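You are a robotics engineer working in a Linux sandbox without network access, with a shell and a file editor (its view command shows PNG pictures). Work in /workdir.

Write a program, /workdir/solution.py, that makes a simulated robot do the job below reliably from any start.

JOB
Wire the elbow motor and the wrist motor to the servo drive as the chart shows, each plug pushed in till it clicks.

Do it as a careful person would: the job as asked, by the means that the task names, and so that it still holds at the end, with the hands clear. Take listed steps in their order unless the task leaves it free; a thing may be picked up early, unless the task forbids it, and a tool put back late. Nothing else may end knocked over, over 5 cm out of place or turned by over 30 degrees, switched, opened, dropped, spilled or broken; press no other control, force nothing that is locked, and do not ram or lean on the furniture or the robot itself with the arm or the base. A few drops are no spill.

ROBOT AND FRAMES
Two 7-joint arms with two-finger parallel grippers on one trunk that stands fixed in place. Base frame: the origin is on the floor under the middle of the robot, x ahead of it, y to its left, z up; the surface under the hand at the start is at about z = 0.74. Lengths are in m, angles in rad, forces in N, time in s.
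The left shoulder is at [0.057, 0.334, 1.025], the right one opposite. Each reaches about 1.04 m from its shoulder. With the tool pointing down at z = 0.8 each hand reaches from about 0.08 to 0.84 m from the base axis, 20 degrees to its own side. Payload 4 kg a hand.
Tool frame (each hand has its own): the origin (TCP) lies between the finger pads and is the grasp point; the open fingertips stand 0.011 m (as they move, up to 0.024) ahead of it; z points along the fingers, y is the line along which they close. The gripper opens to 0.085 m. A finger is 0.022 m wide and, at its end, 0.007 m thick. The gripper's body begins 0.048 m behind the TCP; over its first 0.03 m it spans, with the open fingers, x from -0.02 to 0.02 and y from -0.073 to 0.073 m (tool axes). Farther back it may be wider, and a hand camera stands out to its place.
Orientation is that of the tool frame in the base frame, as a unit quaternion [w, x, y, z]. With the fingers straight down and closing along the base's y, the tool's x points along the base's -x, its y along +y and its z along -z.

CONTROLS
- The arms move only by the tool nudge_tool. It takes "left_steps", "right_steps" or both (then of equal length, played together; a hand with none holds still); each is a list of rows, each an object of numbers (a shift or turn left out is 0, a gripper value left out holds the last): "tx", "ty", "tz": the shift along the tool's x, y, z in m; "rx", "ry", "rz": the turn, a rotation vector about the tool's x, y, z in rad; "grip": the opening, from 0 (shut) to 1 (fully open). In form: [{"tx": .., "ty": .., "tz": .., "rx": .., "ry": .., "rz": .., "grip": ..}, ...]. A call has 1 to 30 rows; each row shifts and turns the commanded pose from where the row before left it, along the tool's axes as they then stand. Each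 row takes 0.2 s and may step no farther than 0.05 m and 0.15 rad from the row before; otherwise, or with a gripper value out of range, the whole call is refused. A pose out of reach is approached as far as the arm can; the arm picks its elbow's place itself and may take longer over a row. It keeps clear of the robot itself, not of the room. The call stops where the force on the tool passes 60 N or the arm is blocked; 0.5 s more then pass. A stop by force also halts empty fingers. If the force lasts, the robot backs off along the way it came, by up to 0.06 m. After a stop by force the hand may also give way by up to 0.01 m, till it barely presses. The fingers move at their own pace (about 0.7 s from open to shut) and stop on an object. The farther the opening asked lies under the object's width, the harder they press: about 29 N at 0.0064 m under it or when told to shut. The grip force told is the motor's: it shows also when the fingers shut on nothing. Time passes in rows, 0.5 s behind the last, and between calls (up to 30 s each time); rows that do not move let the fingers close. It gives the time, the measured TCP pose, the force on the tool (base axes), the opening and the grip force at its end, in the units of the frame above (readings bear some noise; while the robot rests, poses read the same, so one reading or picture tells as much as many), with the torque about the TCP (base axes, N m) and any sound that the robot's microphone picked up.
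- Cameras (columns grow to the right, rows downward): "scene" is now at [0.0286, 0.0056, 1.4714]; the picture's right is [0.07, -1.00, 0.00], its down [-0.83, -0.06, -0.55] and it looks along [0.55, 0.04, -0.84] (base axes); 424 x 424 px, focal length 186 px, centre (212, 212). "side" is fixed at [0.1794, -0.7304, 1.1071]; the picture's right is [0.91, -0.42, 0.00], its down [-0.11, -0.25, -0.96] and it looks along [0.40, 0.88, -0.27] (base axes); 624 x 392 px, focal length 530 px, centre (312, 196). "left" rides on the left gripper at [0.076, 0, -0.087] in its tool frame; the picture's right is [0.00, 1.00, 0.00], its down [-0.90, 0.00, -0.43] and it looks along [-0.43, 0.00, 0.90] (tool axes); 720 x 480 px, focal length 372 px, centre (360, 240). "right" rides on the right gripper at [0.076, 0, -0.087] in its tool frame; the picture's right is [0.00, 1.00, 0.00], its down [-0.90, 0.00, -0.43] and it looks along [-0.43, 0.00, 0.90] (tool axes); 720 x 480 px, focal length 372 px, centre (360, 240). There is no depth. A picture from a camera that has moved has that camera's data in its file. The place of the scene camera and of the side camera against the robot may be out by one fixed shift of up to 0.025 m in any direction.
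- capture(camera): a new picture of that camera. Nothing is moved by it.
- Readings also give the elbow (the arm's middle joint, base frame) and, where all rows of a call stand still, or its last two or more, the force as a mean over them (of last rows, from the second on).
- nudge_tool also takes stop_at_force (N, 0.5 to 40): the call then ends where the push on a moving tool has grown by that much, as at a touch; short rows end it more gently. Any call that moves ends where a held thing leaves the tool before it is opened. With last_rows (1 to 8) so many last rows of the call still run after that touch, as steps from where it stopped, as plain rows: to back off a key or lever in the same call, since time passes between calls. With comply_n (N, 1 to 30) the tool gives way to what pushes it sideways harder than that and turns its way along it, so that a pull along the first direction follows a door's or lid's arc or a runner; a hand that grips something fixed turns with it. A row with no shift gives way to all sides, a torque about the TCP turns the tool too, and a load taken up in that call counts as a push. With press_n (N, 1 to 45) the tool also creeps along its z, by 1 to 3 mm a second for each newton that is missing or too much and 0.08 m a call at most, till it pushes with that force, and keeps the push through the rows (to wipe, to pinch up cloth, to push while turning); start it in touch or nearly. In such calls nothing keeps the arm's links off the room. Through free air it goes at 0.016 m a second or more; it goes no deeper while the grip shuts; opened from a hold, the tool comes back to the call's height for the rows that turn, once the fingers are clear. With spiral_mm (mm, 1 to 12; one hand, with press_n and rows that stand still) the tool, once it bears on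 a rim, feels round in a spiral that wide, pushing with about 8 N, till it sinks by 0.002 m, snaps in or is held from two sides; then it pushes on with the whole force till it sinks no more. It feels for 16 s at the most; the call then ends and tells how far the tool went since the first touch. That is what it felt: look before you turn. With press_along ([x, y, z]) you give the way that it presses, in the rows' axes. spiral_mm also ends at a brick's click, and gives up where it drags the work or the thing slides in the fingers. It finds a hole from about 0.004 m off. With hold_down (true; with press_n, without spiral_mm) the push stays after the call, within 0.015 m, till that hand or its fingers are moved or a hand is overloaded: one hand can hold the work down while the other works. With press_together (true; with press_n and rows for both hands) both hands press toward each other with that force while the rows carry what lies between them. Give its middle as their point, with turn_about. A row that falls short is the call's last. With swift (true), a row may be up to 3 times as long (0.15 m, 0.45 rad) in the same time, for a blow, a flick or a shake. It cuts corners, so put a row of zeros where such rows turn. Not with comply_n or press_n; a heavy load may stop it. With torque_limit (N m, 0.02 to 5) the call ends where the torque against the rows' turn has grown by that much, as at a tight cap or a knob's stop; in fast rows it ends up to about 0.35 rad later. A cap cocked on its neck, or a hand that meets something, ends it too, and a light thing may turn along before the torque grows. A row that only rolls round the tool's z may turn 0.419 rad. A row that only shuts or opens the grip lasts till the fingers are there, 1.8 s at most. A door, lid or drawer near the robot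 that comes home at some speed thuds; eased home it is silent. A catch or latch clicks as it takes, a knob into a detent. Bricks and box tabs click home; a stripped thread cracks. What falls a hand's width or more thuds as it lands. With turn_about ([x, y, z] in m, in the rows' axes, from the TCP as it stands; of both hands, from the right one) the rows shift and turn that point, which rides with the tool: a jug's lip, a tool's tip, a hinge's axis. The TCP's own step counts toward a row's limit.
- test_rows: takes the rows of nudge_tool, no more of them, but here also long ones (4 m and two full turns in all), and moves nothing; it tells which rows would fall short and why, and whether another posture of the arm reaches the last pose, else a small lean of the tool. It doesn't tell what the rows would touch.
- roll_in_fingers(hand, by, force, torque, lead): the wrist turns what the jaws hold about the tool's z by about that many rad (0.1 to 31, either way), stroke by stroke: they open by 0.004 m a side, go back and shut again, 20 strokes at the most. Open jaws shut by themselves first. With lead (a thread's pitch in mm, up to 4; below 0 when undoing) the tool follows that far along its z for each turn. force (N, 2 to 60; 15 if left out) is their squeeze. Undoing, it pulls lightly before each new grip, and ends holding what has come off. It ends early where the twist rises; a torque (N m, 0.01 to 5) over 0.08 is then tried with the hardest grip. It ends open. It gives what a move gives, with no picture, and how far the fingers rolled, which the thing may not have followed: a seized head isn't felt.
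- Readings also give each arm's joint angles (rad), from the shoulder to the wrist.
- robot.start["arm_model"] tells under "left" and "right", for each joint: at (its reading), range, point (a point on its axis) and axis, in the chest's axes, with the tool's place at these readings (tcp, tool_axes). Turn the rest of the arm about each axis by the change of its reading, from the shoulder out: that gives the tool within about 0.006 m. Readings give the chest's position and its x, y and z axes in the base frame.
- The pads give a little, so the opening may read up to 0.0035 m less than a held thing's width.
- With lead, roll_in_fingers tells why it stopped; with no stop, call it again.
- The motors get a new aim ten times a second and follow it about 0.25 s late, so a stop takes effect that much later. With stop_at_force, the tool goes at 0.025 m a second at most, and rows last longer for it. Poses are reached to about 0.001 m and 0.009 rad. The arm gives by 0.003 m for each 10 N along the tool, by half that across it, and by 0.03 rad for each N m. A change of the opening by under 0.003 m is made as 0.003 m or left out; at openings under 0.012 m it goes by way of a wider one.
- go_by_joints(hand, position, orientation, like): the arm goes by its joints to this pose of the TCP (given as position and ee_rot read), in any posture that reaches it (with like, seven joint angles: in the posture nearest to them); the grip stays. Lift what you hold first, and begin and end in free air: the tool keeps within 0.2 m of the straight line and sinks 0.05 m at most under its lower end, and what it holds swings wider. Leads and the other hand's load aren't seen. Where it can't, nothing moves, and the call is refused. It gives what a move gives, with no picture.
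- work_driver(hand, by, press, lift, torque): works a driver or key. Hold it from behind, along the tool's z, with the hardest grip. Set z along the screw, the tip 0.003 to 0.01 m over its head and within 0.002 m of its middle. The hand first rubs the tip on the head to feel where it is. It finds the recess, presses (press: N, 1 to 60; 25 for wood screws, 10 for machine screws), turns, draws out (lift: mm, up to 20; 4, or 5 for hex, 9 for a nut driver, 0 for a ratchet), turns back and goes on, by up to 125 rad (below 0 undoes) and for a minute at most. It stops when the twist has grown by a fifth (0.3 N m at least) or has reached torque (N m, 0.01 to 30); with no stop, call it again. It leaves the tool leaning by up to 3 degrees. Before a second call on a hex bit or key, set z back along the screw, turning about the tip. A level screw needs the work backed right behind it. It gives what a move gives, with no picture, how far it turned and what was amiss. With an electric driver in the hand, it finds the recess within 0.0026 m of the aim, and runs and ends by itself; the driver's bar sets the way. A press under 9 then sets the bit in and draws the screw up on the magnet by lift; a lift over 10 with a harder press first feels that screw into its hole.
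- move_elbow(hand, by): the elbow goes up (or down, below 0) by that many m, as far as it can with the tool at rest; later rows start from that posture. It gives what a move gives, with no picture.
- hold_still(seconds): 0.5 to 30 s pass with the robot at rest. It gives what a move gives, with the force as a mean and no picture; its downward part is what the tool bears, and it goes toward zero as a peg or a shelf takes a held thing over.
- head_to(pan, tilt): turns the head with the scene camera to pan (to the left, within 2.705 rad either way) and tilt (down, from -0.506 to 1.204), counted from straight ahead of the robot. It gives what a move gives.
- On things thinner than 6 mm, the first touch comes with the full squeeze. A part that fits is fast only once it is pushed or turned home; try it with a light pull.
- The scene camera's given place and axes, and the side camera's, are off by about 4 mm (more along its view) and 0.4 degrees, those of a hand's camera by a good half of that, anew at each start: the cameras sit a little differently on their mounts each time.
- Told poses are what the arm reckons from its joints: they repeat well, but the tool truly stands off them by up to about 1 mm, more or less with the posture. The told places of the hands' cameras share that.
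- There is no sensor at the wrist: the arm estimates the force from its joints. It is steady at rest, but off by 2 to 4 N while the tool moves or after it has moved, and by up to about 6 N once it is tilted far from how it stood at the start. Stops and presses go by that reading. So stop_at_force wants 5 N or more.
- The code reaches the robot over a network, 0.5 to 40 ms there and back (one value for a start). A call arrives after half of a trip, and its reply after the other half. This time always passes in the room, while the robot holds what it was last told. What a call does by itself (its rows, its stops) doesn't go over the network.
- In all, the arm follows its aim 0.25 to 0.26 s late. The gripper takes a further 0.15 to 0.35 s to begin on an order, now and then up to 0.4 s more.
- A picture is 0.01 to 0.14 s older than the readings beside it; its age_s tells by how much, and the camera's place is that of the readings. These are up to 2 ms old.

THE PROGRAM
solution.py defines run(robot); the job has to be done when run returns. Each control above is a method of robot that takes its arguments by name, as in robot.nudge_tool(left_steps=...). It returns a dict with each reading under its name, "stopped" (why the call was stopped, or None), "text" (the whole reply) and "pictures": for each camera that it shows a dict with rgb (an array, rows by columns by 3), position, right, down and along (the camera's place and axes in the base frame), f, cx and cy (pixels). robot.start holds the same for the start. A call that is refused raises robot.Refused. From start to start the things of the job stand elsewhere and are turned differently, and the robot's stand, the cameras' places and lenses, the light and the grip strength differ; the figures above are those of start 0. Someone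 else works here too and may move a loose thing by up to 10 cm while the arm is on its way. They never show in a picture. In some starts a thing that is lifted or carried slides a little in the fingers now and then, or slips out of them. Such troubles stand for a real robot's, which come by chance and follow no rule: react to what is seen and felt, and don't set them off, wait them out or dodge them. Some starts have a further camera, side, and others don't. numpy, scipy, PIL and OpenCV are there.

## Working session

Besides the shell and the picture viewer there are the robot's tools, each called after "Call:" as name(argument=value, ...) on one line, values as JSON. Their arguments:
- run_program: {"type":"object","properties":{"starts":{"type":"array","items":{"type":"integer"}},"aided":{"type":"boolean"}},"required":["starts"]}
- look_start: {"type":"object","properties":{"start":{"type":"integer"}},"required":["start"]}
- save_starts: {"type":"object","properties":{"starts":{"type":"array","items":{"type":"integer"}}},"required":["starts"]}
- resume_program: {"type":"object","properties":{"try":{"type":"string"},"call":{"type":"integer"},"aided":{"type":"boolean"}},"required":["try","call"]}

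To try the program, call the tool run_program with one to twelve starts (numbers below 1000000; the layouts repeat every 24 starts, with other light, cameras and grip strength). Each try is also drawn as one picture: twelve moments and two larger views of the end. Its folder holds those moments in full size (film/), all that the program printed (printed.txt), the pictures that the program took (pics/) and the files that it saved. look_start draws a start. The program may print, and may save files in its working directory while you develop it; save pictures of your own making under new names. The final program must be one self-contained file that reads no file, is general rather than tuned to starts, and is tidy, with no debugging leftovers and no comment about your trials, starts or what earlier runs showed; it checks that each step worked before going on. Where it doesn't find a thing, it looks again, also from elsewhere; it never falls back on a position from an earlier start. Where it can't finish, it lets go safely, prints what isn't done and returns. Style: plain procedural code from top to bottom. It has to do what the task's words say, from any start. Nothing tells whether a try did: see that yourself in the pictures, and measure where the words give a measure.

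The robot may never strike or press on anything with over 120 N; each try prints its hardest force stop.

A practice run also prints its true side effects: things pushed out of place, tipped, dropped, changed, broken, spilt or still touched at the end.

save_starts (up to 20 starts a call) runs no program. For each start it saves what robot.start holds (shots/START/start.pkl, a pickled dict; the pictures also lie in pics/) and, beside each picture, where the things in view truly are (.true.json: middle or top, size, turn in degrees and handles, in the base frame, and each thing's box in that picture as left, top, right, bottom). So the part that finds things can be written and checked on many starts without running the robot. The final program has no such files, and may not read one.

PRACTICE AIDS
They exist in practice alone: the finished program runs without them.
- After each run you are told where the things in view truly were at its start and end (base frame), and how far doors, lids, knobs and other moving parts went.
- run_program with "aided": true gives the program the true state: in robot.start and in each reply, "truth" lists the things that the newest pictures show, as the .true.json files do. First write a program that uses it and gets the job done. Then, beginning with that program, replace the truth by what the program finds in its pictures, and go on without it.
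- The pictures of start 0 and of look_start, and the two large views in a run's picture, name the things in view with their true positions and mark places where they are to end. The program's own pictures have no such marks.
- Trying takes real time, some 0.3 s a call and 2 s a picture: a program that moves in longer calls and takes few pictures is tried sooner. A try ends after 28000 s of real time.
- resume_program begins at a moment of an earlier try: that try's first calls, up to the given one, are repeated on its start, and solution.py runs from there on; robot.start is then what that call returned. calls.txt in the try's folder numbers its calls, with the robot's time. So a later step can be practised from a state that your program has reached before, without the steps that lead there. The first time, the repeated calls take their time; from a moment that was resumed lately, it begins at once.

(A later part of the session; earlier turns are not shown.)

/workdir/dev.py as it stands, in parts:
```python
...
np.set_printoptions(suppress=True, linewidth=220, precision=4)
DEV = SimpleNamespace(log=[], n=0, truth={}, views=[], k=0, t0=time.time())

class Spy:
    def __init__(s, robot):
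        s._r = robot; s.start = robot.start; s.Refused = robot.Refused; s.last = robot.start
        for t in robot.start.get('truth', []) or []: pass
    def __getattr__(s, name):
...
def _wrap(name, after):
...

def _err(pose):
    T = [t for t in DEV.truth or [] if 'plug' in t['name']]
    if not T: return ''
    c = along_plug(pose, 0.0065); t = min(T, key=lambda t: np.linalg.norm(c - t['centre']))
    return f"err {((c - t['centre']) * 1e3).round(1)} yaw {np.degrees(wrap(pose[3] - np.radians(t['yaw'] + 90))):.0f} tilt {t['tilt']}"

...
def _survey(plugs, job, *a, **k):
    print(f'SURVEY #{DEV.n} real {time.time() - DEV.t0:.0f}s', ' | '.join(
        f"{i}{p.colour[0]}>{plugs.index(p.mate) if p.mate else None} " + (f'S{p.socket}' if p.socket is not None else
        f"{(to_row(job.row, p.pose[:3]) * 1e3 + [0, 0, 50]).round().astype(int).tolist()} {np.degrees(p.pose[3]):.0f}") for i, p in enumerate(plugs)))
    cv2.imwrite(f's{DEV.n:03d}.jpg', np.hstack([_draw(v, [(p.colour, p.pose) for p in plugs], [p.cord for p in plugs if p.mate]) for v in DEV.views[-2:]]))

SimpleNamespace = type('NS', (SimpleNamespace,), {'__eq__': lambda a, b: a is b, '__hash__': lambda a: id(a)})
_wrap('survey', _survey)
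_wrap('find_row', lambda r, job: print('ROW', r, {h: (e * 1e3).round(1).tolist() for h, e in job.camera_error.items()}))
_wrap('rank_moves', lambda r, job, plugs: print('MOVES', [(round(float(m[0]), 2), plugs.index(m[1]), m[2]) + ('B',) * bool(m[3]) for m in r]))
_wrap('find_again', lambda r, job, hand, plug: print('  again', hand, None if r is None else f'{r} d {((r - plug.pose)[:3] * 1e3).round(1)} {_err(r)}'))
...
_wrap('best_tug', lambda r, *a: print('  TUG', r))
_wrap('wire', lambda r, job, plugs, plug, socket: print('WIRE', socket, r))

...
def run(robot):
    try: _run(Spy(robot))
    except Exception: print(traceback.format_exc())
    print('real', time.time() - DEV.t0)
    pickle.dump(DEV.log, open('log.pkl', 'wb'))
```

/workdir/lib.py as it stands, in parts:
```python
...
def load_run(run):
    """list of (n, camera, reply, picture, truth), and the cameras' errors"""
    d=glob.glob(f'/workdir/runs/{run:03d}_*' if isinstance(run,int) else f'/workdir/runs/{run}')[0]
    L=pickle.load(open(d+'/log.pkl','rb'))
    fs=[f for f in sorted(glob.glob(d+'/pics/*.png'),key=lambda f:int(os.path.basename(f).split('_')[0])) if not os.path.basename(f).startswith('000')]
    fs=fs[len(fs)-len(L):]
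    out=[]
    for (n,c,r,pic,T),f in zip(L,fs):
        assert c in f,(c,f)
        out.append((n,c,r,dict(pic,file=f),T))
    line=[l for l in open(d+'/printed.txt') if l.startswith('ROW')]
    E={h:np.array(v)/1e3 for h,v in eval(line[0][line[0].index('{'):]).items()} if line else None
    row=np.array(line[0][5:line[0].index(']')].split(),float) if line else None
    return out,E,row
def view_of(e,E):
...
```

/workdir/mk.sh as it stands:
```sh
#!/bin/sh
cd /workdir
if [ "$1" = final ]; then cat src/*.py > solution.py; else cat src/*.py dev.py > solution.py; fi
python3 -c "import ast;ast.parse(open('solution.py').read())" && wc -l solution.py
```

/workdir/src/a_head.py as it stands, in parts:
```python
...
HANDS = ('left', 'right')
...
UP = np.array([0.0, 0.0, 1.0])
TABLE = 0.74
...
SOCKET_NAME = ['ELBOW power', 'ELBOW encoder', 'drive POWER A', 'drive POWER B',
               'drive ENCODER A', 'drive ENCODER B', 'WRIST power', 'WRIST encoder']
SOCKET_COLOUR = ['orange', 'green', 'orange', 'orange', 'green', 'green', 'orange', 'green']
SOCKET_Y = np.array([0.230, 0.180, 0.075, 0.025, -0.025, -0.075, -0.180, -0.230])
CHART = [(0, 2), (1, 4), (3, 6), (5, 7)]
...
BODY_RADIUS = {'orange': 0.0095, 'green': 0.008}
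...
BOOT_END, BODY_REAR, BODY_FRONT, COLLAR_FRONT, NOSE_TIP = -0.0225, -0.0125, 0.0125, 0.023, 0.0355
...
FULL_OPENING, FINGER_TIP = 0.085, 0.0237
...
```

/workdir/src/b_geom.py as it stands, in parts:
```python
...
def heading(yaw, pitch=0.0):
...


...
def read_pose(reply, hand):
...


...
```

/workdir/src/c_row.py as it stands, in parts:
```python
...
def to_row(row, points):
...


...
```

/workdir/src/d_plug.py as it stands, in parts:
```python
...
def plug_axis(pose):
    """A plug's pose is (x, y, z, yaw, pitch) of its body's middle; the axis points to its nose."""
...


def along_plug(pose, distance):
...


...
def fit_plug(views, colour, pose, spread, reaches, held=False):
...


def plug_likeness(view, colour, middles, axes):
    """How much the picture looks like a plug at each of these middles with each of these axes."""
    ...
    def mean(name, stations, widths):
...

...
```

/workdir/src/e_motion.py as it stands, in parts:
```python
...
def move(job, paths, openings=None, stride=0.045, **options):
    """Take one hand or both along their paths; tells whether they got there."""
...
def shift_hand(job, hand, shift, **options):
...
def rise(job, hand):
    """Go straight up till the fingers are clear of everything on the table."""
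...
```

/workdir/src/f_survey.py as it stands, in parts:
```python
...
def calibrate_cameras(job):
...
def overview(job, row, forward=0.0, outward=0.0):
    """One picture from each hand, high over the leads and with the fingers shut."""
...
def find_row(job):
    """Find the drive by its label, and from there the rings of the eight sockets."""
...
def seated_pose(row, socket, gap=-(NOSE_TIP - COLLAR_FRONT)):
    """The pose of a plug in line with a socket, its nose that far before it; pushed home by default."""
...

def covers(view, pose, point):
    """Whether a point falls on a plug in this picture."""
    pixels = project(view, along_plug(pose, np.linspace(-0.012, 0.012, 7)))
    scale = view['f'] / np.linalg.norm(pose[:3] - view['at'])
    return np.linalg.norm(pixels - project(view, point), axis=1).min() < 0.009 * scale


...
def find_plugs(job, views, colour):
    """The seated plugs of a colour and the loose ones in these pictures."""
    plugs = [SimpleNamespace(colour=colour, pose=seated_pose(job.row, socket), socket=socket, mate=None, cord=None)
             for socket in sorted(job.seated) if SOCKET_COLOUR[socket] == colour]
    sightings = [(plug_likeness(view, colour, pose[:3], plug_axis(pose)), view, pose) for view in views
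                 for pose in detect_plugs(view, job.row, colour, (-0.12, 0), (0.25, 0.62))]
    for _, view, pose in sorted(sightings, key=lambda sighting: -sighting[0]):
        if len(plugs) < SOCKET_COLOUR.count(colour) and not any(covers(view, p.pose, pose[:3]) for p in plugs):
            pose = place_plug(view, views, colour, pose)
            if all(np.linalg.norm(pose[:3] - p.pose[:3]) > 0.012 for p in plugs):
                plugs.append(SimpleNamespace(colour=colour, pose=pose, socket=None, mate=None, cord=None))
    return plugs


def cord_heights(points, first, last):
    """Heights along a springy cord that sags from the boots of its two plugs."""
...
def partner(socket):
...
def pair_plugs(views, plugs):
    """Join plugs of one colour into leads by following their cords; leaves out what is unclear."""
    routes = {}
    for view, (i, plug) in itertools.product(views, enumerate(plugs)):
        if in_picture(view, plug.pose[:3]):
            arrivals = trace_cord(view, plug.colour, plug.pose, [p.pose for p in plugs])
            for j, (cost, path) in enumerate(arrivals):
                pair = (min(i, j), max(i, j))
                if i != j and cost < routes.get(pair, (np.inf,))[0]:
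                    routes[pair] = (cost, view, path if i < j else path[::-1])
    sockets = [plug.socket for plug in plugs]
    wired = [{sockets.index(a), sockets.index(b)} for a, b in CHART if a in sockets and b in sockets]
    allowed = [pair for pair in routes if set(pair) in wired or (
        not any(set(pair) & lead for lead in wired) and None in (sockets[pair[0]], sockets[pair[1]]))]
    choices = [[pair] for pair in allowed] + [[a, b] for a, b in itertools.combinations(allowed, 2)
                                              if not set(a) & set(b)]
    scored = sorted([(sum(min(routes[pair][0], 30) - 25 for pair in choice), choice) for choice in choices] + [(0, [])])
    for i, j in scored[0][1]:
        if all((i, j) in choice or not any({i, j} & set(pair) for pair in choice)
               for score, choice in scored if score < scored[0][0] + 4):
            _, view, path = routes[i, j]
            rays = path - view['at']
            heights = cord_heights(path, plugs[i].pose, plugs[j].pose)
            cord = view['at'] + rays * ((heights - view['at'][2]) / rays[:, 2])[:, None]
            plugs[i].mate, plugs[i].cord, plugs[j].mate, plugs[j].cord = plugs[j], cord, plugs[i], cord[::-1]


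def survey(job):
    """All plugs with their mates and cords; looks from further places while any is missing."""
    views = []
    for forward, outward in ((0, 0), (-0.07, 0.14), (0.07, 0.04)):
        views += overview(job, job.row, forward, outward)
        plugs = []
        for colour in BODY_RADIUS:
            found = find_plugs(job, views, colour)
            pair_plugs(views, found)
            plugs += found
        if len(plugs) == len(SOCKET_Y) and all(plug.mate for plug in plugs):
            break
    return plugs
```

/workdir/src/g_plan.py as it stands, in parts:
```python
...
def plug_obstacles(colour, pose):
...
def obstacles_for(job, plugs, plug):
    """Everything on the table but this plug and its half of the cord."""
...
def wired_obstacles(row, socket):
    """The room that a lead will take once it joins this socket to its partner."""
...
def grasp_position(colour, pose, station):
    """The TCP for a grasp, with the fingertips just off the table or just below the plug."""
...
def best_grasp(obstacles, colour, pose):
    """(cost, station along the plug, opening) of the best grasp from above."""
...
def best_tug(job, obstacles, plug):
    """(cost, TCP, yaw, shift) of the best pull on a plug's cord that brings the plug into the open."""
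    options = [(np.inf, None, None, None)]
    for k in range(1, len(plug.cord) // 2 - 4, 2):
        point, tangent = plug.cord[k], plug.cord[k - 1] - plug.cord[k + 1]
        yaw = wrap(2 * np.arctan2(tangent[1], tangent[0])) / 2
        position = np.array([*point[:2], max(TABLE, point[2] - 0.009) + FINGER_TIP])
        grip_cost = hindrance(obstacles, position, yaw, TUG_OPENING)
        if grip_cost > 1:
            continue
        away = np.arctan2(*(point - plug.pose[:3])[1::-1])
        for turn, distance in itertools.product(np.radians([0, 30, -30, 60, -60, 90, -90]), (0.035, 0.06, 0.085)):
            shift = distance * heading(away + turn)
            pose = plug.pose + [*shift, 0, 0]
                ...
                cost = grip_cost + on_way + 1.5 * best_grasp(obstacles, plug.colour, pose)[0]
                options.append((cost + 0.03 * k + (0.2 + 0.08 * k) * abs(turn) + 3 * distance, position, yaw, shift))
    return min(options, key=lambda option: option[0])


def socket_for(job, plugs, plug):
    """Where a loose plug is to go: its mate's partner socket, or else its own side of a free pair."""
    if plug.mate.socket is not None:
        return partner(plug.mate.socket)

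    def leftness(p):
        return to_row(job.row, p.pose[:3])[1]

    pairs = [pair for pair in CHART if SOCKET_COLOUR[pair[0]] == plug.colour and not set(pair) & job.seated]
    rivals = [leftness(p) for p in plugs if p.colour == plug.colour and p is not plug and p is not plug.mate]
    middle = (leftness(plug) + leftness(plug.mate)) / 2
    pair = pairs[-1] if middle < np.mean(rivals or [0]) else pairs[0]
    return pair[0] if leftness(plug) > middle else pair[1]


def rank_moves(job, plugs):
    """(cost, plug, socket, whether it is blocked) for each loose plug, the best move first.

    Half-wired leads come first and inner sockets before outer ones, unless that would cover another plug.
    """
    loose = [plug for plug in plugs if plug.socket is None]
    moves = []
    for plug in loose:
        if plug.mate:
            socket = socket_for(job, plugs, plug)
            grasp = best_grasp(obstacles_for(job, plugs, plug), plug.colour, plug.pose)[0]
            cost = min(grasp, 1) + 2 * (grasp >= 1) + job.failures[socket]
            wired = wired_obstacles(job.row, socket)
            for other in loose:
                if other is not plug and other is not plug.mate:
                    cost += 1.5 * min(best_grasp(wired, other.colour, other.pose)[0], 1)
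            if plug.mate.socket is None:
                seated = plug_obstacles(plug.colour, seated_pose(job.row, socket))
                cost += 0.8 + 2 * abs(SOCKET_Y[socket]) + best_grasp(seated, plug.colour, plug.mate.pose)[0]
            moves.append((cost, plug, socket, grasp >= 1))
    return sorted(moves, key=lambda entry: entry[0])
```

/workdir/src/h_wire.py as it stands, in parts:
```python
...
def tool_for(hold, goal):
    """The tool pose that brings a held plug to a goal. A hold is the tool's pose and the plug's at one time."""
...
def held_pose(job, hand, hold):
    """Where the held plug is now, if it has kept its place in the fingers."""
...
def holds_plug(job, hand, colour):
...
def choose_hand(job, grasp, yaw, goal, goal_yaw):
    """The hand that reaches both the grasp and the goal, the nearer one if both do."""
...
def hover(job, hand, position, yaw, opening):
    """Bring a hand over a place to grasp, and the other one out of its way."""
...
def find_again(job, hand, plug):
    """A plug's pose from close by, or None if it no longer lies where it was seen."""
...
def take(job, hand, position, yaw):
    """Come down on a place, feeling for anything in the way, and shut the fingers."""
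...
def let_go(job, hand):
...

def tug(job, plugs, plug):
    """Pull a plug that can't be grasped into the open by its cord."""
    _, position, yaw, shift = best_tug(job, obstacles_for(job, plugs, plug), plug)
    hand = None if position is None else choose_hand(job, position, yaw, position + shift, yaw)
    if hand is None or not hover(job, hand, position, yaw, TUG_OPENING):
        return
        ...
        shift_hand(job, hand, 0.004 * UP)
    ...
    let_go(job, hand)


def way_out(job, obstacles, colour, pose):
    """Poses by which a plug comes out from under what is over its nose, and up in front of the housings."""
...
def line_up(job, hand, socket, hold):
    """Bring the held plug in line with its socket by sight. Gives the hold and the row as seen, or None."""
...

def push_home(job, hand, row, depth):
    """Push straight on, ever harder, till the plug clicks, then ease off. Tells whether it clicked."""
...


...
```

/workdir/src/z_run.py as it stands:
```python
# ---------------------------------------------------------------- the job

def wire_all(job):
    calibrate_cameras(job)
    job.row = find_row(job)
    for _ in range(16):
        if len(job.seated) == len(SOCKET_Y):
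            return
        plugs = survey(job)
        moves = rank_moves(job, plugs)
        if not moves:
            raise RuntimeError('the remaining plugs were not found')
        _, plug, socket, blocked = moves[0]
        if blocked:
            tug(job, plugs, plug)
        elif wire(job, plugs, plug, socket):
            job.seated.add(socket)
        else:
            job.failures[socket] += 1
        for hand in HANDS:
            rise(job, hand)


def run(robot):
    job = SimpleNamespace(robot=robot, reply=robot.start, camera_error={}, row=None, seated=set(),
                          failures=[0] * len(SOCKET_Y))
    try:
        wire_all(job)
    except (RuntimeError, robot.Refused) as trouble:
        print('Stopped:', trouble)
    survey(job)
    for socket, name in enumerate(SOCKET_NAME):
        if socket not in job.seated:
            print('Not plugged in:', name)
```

View /workdir/v/a.jpg

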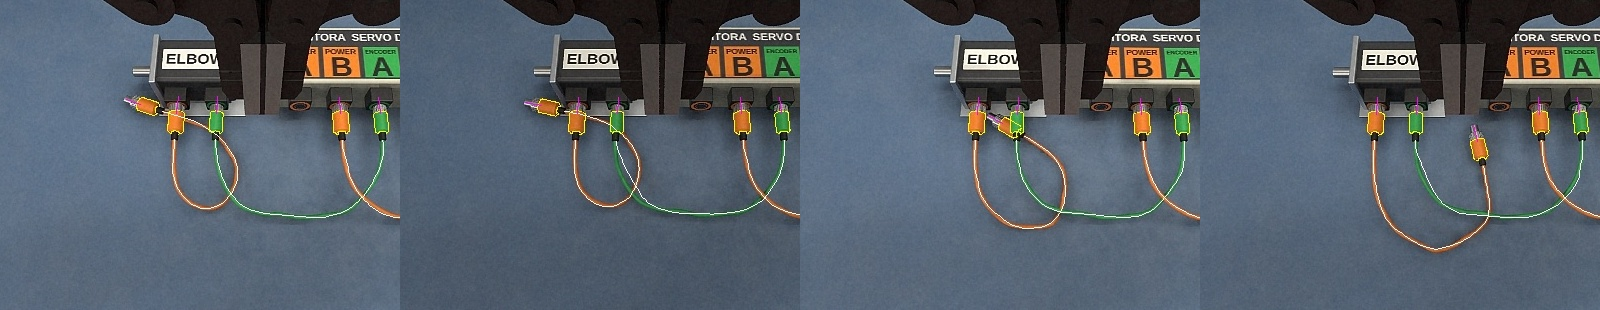

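```bash
cd /workdir; cp -r src src_v1; python3 - <<'EOF'
import re
def sub(path, old, new):
    s=open(path).read(); assert s.count(old)==1,(path,old,s.count(old)); open(path,'w').write(s.replace(old,new))

# ---- survey
p='src/f_survey.py'
sub(p,'''def covers(view, pose, point):''','''def looks_seated(views, row, socket):
    """Whether the pictures show a plug pushed home in this socket."""
    colour, pose = SOCKET_COLOUR[socket], seated_pose(row, socket)
    views = [view for view in views if plug_likeness(view, colour, pose[:3], plug_axis(pose)) > 0.4]
    found, share = fit_plug(views, colour, pose, [0.005, 0.002, 0.001, 0.02, 0.02], (8, 5, 3, 2))
    return bool(views) and (share < 0.5 or to_row(row, found[:3])[0] > to_row(row, pose[:3])[0] - 0.005)


def new_plug(colour, pose, socket=None):
    """Its cord runs from it to its mate; sure tells whether the pictures leave no doubt about the mate."""
    return SimpleNamespace(colour=colour, pose=pose, socket=socket, mate=None, cord=None, sure=False)


def covers(view, pose, point):''')
sub(p,'''    plugs = [SimpleNamespace(colour=colour, pose=seated_pose(job.row, socket), socket=socket, mate=None, cord=None)
             for socket in sorted(job.seated) if SOCKET_COLOUR[socket] == colour]''',
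'''    plugs = [new_plug(colour, seated_pose(job.row, socket), socket)
             for socket in sorted(job.seated) if SOCKET_COLOUR[socket] == colour]''')
sub(p,'''plugs.append(SimpleNamespace(colour=colour, pose=pose, socket=None, mate=None, cord=None))''','''plugs.append(new_plug(colour, pose))''')
s=open(p).read()
a=s.index('    sockets = [plug.socket for plug in plugs]')
s=s[:a]+'''    sockets = [plug.socket for plug in plugs]
    wired = [{sockets.index(a), sockets.index(b)} for a, b in CHART if a in sockets and b in sockets]
    allowed = [pair for pair in routes if set(pair) in wired or (
        not any(set(pair) & lead for lead in wired) and None in (sockets[pair[0]], sockets[pair[1]]))]
    choices = [[a, b] for a, b in itertools.combinations(allowed, 2) if not set(a) & set(b)]
    scored = sorted((sum(min(routes[pair][0], 30) - 25 for pair in choice), choice)
                    for choice in choices or [[]] + [[pair] for pair in allowed])
    for i, j in scored[0][1]:
        _, view, path = routes[i, j]
        rays = path - view['at']
        heights = cord_heights(path, plugs[i].pose, plugs[j].pose)
        cord = view['at'] + rays * ((heights - view['at'][2]) / rays[:, 2])[:, None]
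        plugs[i].mate, plugs[i].cord, plugs[j].mate, plugs[j].cord = plugs[j], cord, plugs[i], cord[::-1]
        plugs[i].sure = plugs[j].sure = all((i, j) in choice for score, choice in scored if score < scored[0][0] + 4)


def survey(job):
    """All plugs with their mates and cords; looks from further places while anything is unclear."""
    views, clicked = [], job.seated
    for forward, outward in ((0, 0), (-0.07, 0.14), (0.07, 0.04)):
        views += overview(job, job.row, forward, outward)
        job.seated = {socket for socket in clicked if looks_seated(views, job.row, socket)}
        plugs = []
        for colour in BODY_RADIUS:
            found = find_plugs(job, views, colour)
            pair_plugs(views, found)
            plugs += found
        if job.seated == clicked and len(plugs) == len(SOCKET_Y) and all(plug.sure for plug in plugs):
            break
    return plugs

'''
s=s.replace('''by following their cords; leaves out what is unclear."""''','''by following their cords."""''')
open(p,'w').write(s)

# ---- plan
p='src/g_plan.py'
s=open(p).read()
a=s.index('def socket_for(')
s=s[:a]+'''def socket_for(job, plugs, plug):
    """Where a loose plug is to go: its mate's partner socket, or else its own side of a free pair."""
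    mate = plug.mate or plug
    if mate.socket is not None:
        return partner(mate.socket)

    def leftness(p):
        return to_row(job.row, p.pose[:3])[1]

    pairs = [pair for pair in CHART if SOCKET_COLOUR[pair[0]] == plug.colour and not set(pair) & job.seated]
    rivals = [p for p in plugs if p.colour == plug.colour and p is not plug and p is not mate]
    if not pairs or any(p.socket is not None and not p.mate for p in rivals):
        return None
    middle = (leftness(plug) + leftness(mate)) / 2
    pair = pairs[-1] if middle < np.mean([leftness(p) for p in rivals] or [0]) else pairs[0]
    return pair[0] if leftness(plug) > middle else pair[1]


def grasp_cost(obstacles, plug):
    return best_grasp(obstacles, plug.colour, plug.pose)[0]


def later_cost(job, plugs, plug, socket):
    """How much harder the other loose plugs get if this one goes into its socket now."""
    wired = wired_obstacles(job.row, socket)
    cost = sum(1.5 * min(grasp_cost(wired, other), 1) for other in plugs
               if other.socket is None and other is not plug and other is not plug.mate)
    if plug.mate and plug.mate.socket is None:
        seated = plug_obstacles(plug.colour, seated_pose(job.row, socket))
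        rest = obstacles_for(job, [other for other in plugs if other is not plug], plug.mate)
        cost += 0.8 + 2 * abs(SOCKET_Y[socket]) + grasp_cost(seated, plug.mate) + 4 * (grasp_cost(rest, plug.mate) >= 1)
    return cost


def rank_moves(job, plugs):
    """(cost, plug, socket, a pull on its cord or None to plug it in) for the loose plugs, the best move first.

    Plugs that are caught beside something fixed come first, then half-wired leads, then inner sockets.
    """
    moves, seated = [], [plug for plug in plugs if plug.socket is not None]
    for plug in plugs:
        socket = socket_for(job, plugs, plug) if plug.socket is None else None
        if socket is not None:
            obstacles = obstacles_for(job, plugs, plug)
            grasp = grasp_cost(obstacles, plug)
            cost = grasp + 5 * (grasp >= 1) + 6 * (not plug.sure) + 1.5 * job.failures[socket]
            moves.append((cost + later_cost(job, plugs, plug, socket), plug, socket, None))
            if plug.mate and (grasp >= 1 or job.failures[socket] >= 2):
                cost, pull = best_tug(job, obstacles, plug)
                may_clear = grasp_cost(obstacles_for(job, seated, plug), plug) < 1
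                if pull:
                    moves.append((cost + 3 * may_clear + job.tugs[socket], plug, socket, pull))
    return sorted(moves, key=lambda entry: entry[0])

'''
s=s.replace('''"""(cost, TCP, yaw, shift) of the best pull on a plug's cord that brings the plug into the open."""
    options = [(np.inf, None, None, None)]''','''"""The cost and the (TCP, yaw, shift) of the best pull on a plug's cord that brings the plug into the open."""
    options = [(np.inf, None)]''')
s=s.replace('''                options.append((cost + 0.03 * k + (0.2 + 0.08 * k) * abs(turn) + 3 * distance, position, yaw, shift))''',
'''                options.append((cost + 0.03 * k + (0.2 + 0.08 * k) * abs(turn) + 3 * distance, (position, yaw, shift)))''')
open(p,'w').write(s)

# ---- wire
p='src/h_wire.py'
sub(p,'''def tug(job, plugs, plug):
    """Pull a plug that can't be grasped into the open by its cord."""
    _, position, yaw, shift = best_tug(job, obstacles_for(job, plugs, plug), plug)
    hand = None if position is None else choose_hand(job, position, yaw, position + shift, yaw)
''','''def tug(job, position, yaw, shift):
    """Pull a plug that can't be grasped into the open by its cord."""
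    hand = choose_hand(job, position, yaw, position + shift, yaw)
''')
s=open(p).read()
a=s.index('def push_home(')
s=s[:a]+'''def push_home(job, hand, row, depth, aim):
    """Push on from an aim, ever harder, till the plug clicks, then ease off. Tells whether it clicked."""
    along, clicked, pushed, strain = heading(row[3]), False, 0.0, 0.0
    while not clicked and strain < 0.018 and pushed < depth + 0.025:
        step = max(depth - pushed, 0.004)
        shift_hand(job, hand, step * along, stride=0.005)
        if job.reply['stopped']:
            return 'snap' in job.reply.get('heard', '')
        clicked, pushed = 'snap' in job.reply.get('heard', ''), pushed + step
        strain = pushed - (read_pose(job.reply, hand)[0] - aim) @ along
    shift_hand(job, hand, -max(strain - 0.001, 0) * along)
    return clicked


def plug_in(job, hand, socket, hold, row):
    """Set the nose of the lined-up plug into its socket, feeling for the hole if need be, and push it home."""
    def nose_depth():
        return to_row(row, along_plug(held_pose(job, hand, hold), NOSE_TIP))[0]

    aim, axes = tool_for(hold, seated_pose(row, socket, gap=-0.005))
    move(job, {hand: [tool_for(hold, seated_pose(row, socket, gap=0.003))]})
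    move(job, {hand: [(aim, axes)]}, stride=0.005)
    if nose_depth() < 0.0018:
        job.reply = job.robot.nudge_tool(**{hand + '_steps': [{'tx': 0.0}] * 3}, press_n=10, spiral_mm=4,
                                         press_along=(axes.T @ heading(row[3])).tolist())
        if 'snap' in job.reply.get('heard', ''):
            return True
        aim = read_pose(job.reply, hand)[0] + 0.003 * heading(row[3])
    return nose_depth() > 0.0018 and push_home(job, hand, row, NOSE_TIP - COLLAR_FRONT - nose_depth(), aim)


def seat(job, hand, socket, hold):
    """Line the held plug up and plug it in, in up to three tries. Tells whether it clicked."""
    for _ in range(3):
        lined_up = line_up(job, hand, socket, hold)
        if lined_up is None:
            return False
        hold, row = lined_up
        if plug_in(job, hand, socket, hold, row):
            return True
        shift_hand(job, hand, -0.015 * heading(row[3]), stride=0.005)
        move(job, {hand: [tool_for(hold, seated_pose(row, socket, gap=0.012))]})
    return False


def carry(job, hand, path):
    """Carry a plug along a path, and stop if it slips out or its cord catches. Gives the poses passed."""
    for k, pose in enumerate(path):
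        if not move(job, {hand: [pose]}, stop_at_force=12):
            return path[:k]
    return path


def wire(job, plugs, plug, socket):
    """Pick a plug up and plug it into a socket, or else lay it down again. Tells whether it clicked."""
    colour, obstacles = plug.colour, obstacles_for(job, plugs, plug)
    _, station, opening = best_grasp(obstacles, colour, plug.pose)
    grasp = grasp_position(colour, plug.pose, station)
    hand = choose_hand(job, grasp, plug.pose[3], seated_pose(job.row, socket)[:3] + 0.018 * UP, job.row[3])
    if hand is None or not hover(job, hand, grasp, plug.pose[3], opening):
        return False
    pose = find_again(job, hand, plug)
    if pose is None:
        return False
    clicked = False
    if take(job, hand, grasp_position(colour, pose, station), pose[3]) and holds_plug(job, hand, colour):
        pose = np.array([*pose[:2], max(pose[2], TABLE + BODY_RADIUS[colour]), pose[3], 0.0])
        hold, before = (read_pose(job.reply, hand), pose), seated_pose(job.row, socket, gap=0.012)
        way = way_out(job, obstacles, colour, pose) + [before + [0, 0, 0.025, 0, 0], before]
        passed = carry(job, hand, [tool_for(hold, goal) for goal in way])
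        clicked = len(passed) == len(way) and seat(job, hand, socket, hold)
        if not clicked and holds_plug(job, hand, colour):
            carry(job, hand, passed[::-1])
    let_go(job, hand)
    return clicked

'''
open(p,'w').write(s)

open('src/z_run.py','w').write('''
# ---------------------------------------------------------------- the job

def wire_all(job):
    calibrate_cameras(job)
    job.row = find_row(job)
    for _ in range(32):
        plugs = survey(job)
        moves = rank_moves(job, plugs)
        if not moves:
            return
        _, plug, socket, pull = moves[0]
        if pull:
            tug(job, *pull)
            job.tugs[socket] += 1
        elif wire(job, plugs, plug, socket):
            job.seated.add(socket)
        else:
            job.failures[socket] += 1
        for hand in HANDS:
            rise(job, hand)


def set_down(job, hand):
    """Lower whatever a hand still holds till it rests, and let go."""
    if job.reply[hand + '_grasp_force'] > 5 and job.reply[hand + '_gripper_width'] > 0.002:
        drop = read_pose(job.reply, hand)[0][2] - TABLE - FINGER_TIP - 0.004
        shift_hand(job, hand, -drop * UP, stop_at_force=6)
    let_go(job, hand)


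def run(robot):
    job = SimpleNamespace(robot=robot, reply=robot.start, camera_error={}, row=None, seated=set(),
                          failures=[0] * len(SOCKET_Y), tugs=[0] * len(SOCKET_Y))
    try:
        wire_all(job)
    except (RuntimeError, robot.Refused) as trouble:
        print('Stopped:', trouble)
        for hand in HANDS:
            set_down(job, hand)
    missing = [name for socket, name in enumerate(SOCKET_NAME) if socket not in job.seated]
    print('Not plugged in: ' + ', '.join(missing) if missing else 'All eight plugs have clicked home.')
''')

# ---- dev
p='dev.py'
sub(p,"DEV = SimpleNamespace(log=[], n=0, truth={}, views=[], k=0, t0=time.time())",
"""DEV = SimpleNamespace(log=[], n=0, truth={}, views=[], k=0, t0=time.time(), f=open('dev.txt', 'w'), short=[], el=9)
import builtins
def print(*a):
    builtins.print(*a, file=DEV.f, flush=True)
    if str(a[0]).startswith(('Not plugged', 'Stopped', 'All eight', 'Traceback')): builtins.print(*a)""")
sub(p,"                s.last = r\n","                s.last = r; DEV.el = min(DEV.el, r['left_elbow'][2], r['right_elbow'][2])\n                if 'spiral_mm' in k: DEV.short.append('spiral')\n                if r['stopped']: DEV.short.append(f'STOP#{DEV.n}')\n")
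sub(p,"f\"{i}{p.colour[0]}>{plugs.index(p.mate) if p.mate else None} \"","f\"{i}{p.colour[0]}>{plugs.index(p.mate) if p.mate else None}{'' if p.sure else '?'} \"")
sub(p,"+ ('B',) * bool(m[3])","+ ('T',) * bool(m[3])")
sub(p,"_wrap('wire', lambda r, job, plugs, plug, socket: print('WIRE', socket, r))","""_wrap('wire', lambda r, job, plugs, plug, socket: (print('WIRE', socket, r), DEV.short.append(f'{socket}' + ('' if r else f'FAIL#{DEV.n}'))))
_wrap('tug', lambda r, *a: DEV.short.append('tug'))
_wrap('overview', lambda r, job, row, f=0, o=0: DEV.short.append('more') if f else 0)
_wrap('looks_seated', lambda r, v, row, s: 0 if r else DEV.short.append(f'UNSEATED{s}'))""")
sub(p,"    print('real', time.time() - DEV.t0)","    builtins.print(' '.join(DEV.short), f'| elbow {DEV.el:.2f} real {time.time() - DEV.t0:.0f}')")
EOF
./mk.sh; cat t10.py
```

```text
1125 solution.py
from lib import *
d=pickle.load(open('shots/10/start.pkl','rb'))
L=pickle.load(open('runs/007_start10/log.pkl','rb'))
job=SimpleNamespace(robot=None, reply=d, camera_error={}, row=None, seated=set(), failures=[0]*8)
t=time.time(); calibrate_cameras(job); print(job.camera_error,time.time()-t)
views=[make_view(q['pictures'][h],read_pose(r,h)[1]@job.camera_error[h]) for (r,q),h in zip(L,HANDS)]
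rough,sc=find_label([make_view(d['pictures']['scene'])]); print(rough,sc)
for v in views:
    job.row,sh=fit_rings(views,search_rings(v,rough),range(8),[.01,.01,.001,.05],(3,2,1.5)); print(job.row,sh,time.time()-t)
plugs=[]
for c in BODY_RADIUS:
    f=find_plugs(job,views,c); print(time.time()-t); pair_plugs(views,f); print(time.time()-t); plugs+=f
ix=lambda p:[i for i,q in enumerate(plugs) if q is p]
for p in plugs: print(p.colour,p.pose,ix(p.mate),best_grasp(obstacles_for(job,plugs,p),p.colour,p.pose))
print([(m[0],ix(m[1]),m[2]) for m in rank_moves(job,plugs)],time.time()-t)
for p in plugs: t=time.time(); print(best_tug(job,obstacles_for(job,plugs,p),p),time.time()-t)
```

```bash
cd /workdir; python3 - <<'EOF'
s=open('dev.py').read()
s=s.replace("SimpleNamespace = type('NS', (SimpleNamespace,), {'__eq__': lambda a, b: a is b, '__hash__': lambda a: id(a)})\n","")
s=s.replace("def _err(pose):","def _ix(plugs, p): return next(i for i, q in enumerate(plugs) if q is p)\n\ndef _err(pose):")
s=s.replace("plugs.index(p.mate)","_ix(plugs, p.mate)").replace("plugs.index(m[1])","_ix(plugs, m[1])")
open('dev.py','w').write(s)
EOF
./mk.sh
cat > t15.py <<'EOF'
"""replay the surveys of a run offline"""
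from lib import *
import re
run=sys.argv[1]; want=[int(a) for a in sys.argv[2:]]
L,E,row=load_run(run); by={e[0]:e for e in L}
d=f'runs/{run}/'; f=d+'dev.txt' if os.path.exists(d+'dev.txt') else d+'printed.txt'
ix=lambda plugs,p: next((i for i,q in enumerate(plugs) if q is p),None)
for l in open(f):
    if l.startswith('SURVEY'):
        n=int(l.split()[1][1:]); S=[int(s) for s in re.findall(r' S(\d)',l)]
        if want and n not in want: continue
        job=SimpleNamespace(row=row,seated=set(S),failures=[0]*8,tugs=[0]*8)
        overview=lambda *a: [view_of(by[n-1],E),view_of(by[n],E)]
        t=time.time(); plugs=survey(job); t1=time.time(); moves=rank_moves(job,plugs)
        print(n,' | '.join(f"{i}{p.colour[0]}>{ix(plugs,p.mate)}{'' if p.sure else '?'} "+(f'S{p.socket}' if p.socket is not None else f"{(to_row(row,p.pose[:3])*1e3+[0,0,50]).round().astype(int).tolist()} {np.degrees(p.pose[3]):.0f}") for i,p in enumerate(plugs)))
        print('   ',[(round(float(m[0]),2),ix(plugs,m[1]),m[2])+('T',)*bool(m[3]) for m in moves],f'{t1-t:.1f}s {time.time()-t1:.1f}s')
EOF
sed -i "s#line=\[l for l in open(d+'/printed.txt') if#line=[l for l in open(d+'/dev.txt' if os.path.exists(d+'/dev.txt') else d+'/printed.txt') if#" lib.py
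python3 t15.py 009_start10 6 113 131 181; nproc
```

```text
1126 solution.py
2Traceback (most recent call last):
  File "/workdir/t15.py", line 14, in <module>
    t=time.time(); plugs=survey(job); t1=time.time(); moves=rank_moves(job,plugs)
                         ~~~~~~^^^^^
  File "<string>", line 618, in survey
  File "<string>", line 495, in overview
  File "<string>", line 434, in move
  File "<string>", line 421, in steps_along
  File "<string>", line 409, in rows_along
AttributeError: 'types.SimpleNamespace' object has no attribute 'reply'
```

```bash
cd /workdir; sed -i 's/^        overview=lambda/        lib.overview=lambda/; s/^import re/import re, lib/' t15.py; python3 t15.py 009_start10 6 113 131 181
```

```text
6 0o>2 [39, 455, 10] -2 | 1o>3 [-141, -68, 8] 8 | 2o>0 [33, 299, 8] -3 | 3o>1 [-145, 82, 8] 4 | 4g>7 [-80, -227, 5] -1 | 5g>6 [-48, 127, 7] -2 | 6g>5 [-56, -29, 6] -3 | 7g>4 [-87, -382, 9] -2
    [(0.39, 2, 2, 'T'), (1.92, 3, 3), (2.23, 1, 6), (2.35, 6, 4), (2.66, 5, 1), (2.91, 4, 5), (3.22, 7, 7), (8.26, 0, 0), (10.95, 2, 2)] 1.8s 0.2s
113 0o>1 S3 | 1o>0 S6 | 2o>3 [39, 455, 10] -2 | 3o>2 [32, 299, 9] -3 | 4g>5 S1 | 5g>4 S4 | 6g>7 S5 | 7g>6 S7
    [(0.39, 3, 2, 'T'), (5.26, 2, 0), (7.95, 3, 2)] 2.1s 0.1s
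131 0o>3 S0 | 1o>2 S3 | 2o>1 S6 | 3o>0 [17, 279, 10] 70 | 4g>5 S1 | 5g>4 S4 | 6g>7 S5 | 7g>6 S7
    [(4.67, 3, 2, 'T'), (7.0, 3, 2)] 2.2s 0.0s
181 0o>1 S0 | 1o>0 S2 | 2o>3 S3 | 3o>2 S6 | 4g>5 S1 | 5g>4 S4 | 6g>7 S5 | 7g>6 S7
    [] 2.3s 0.0s
```

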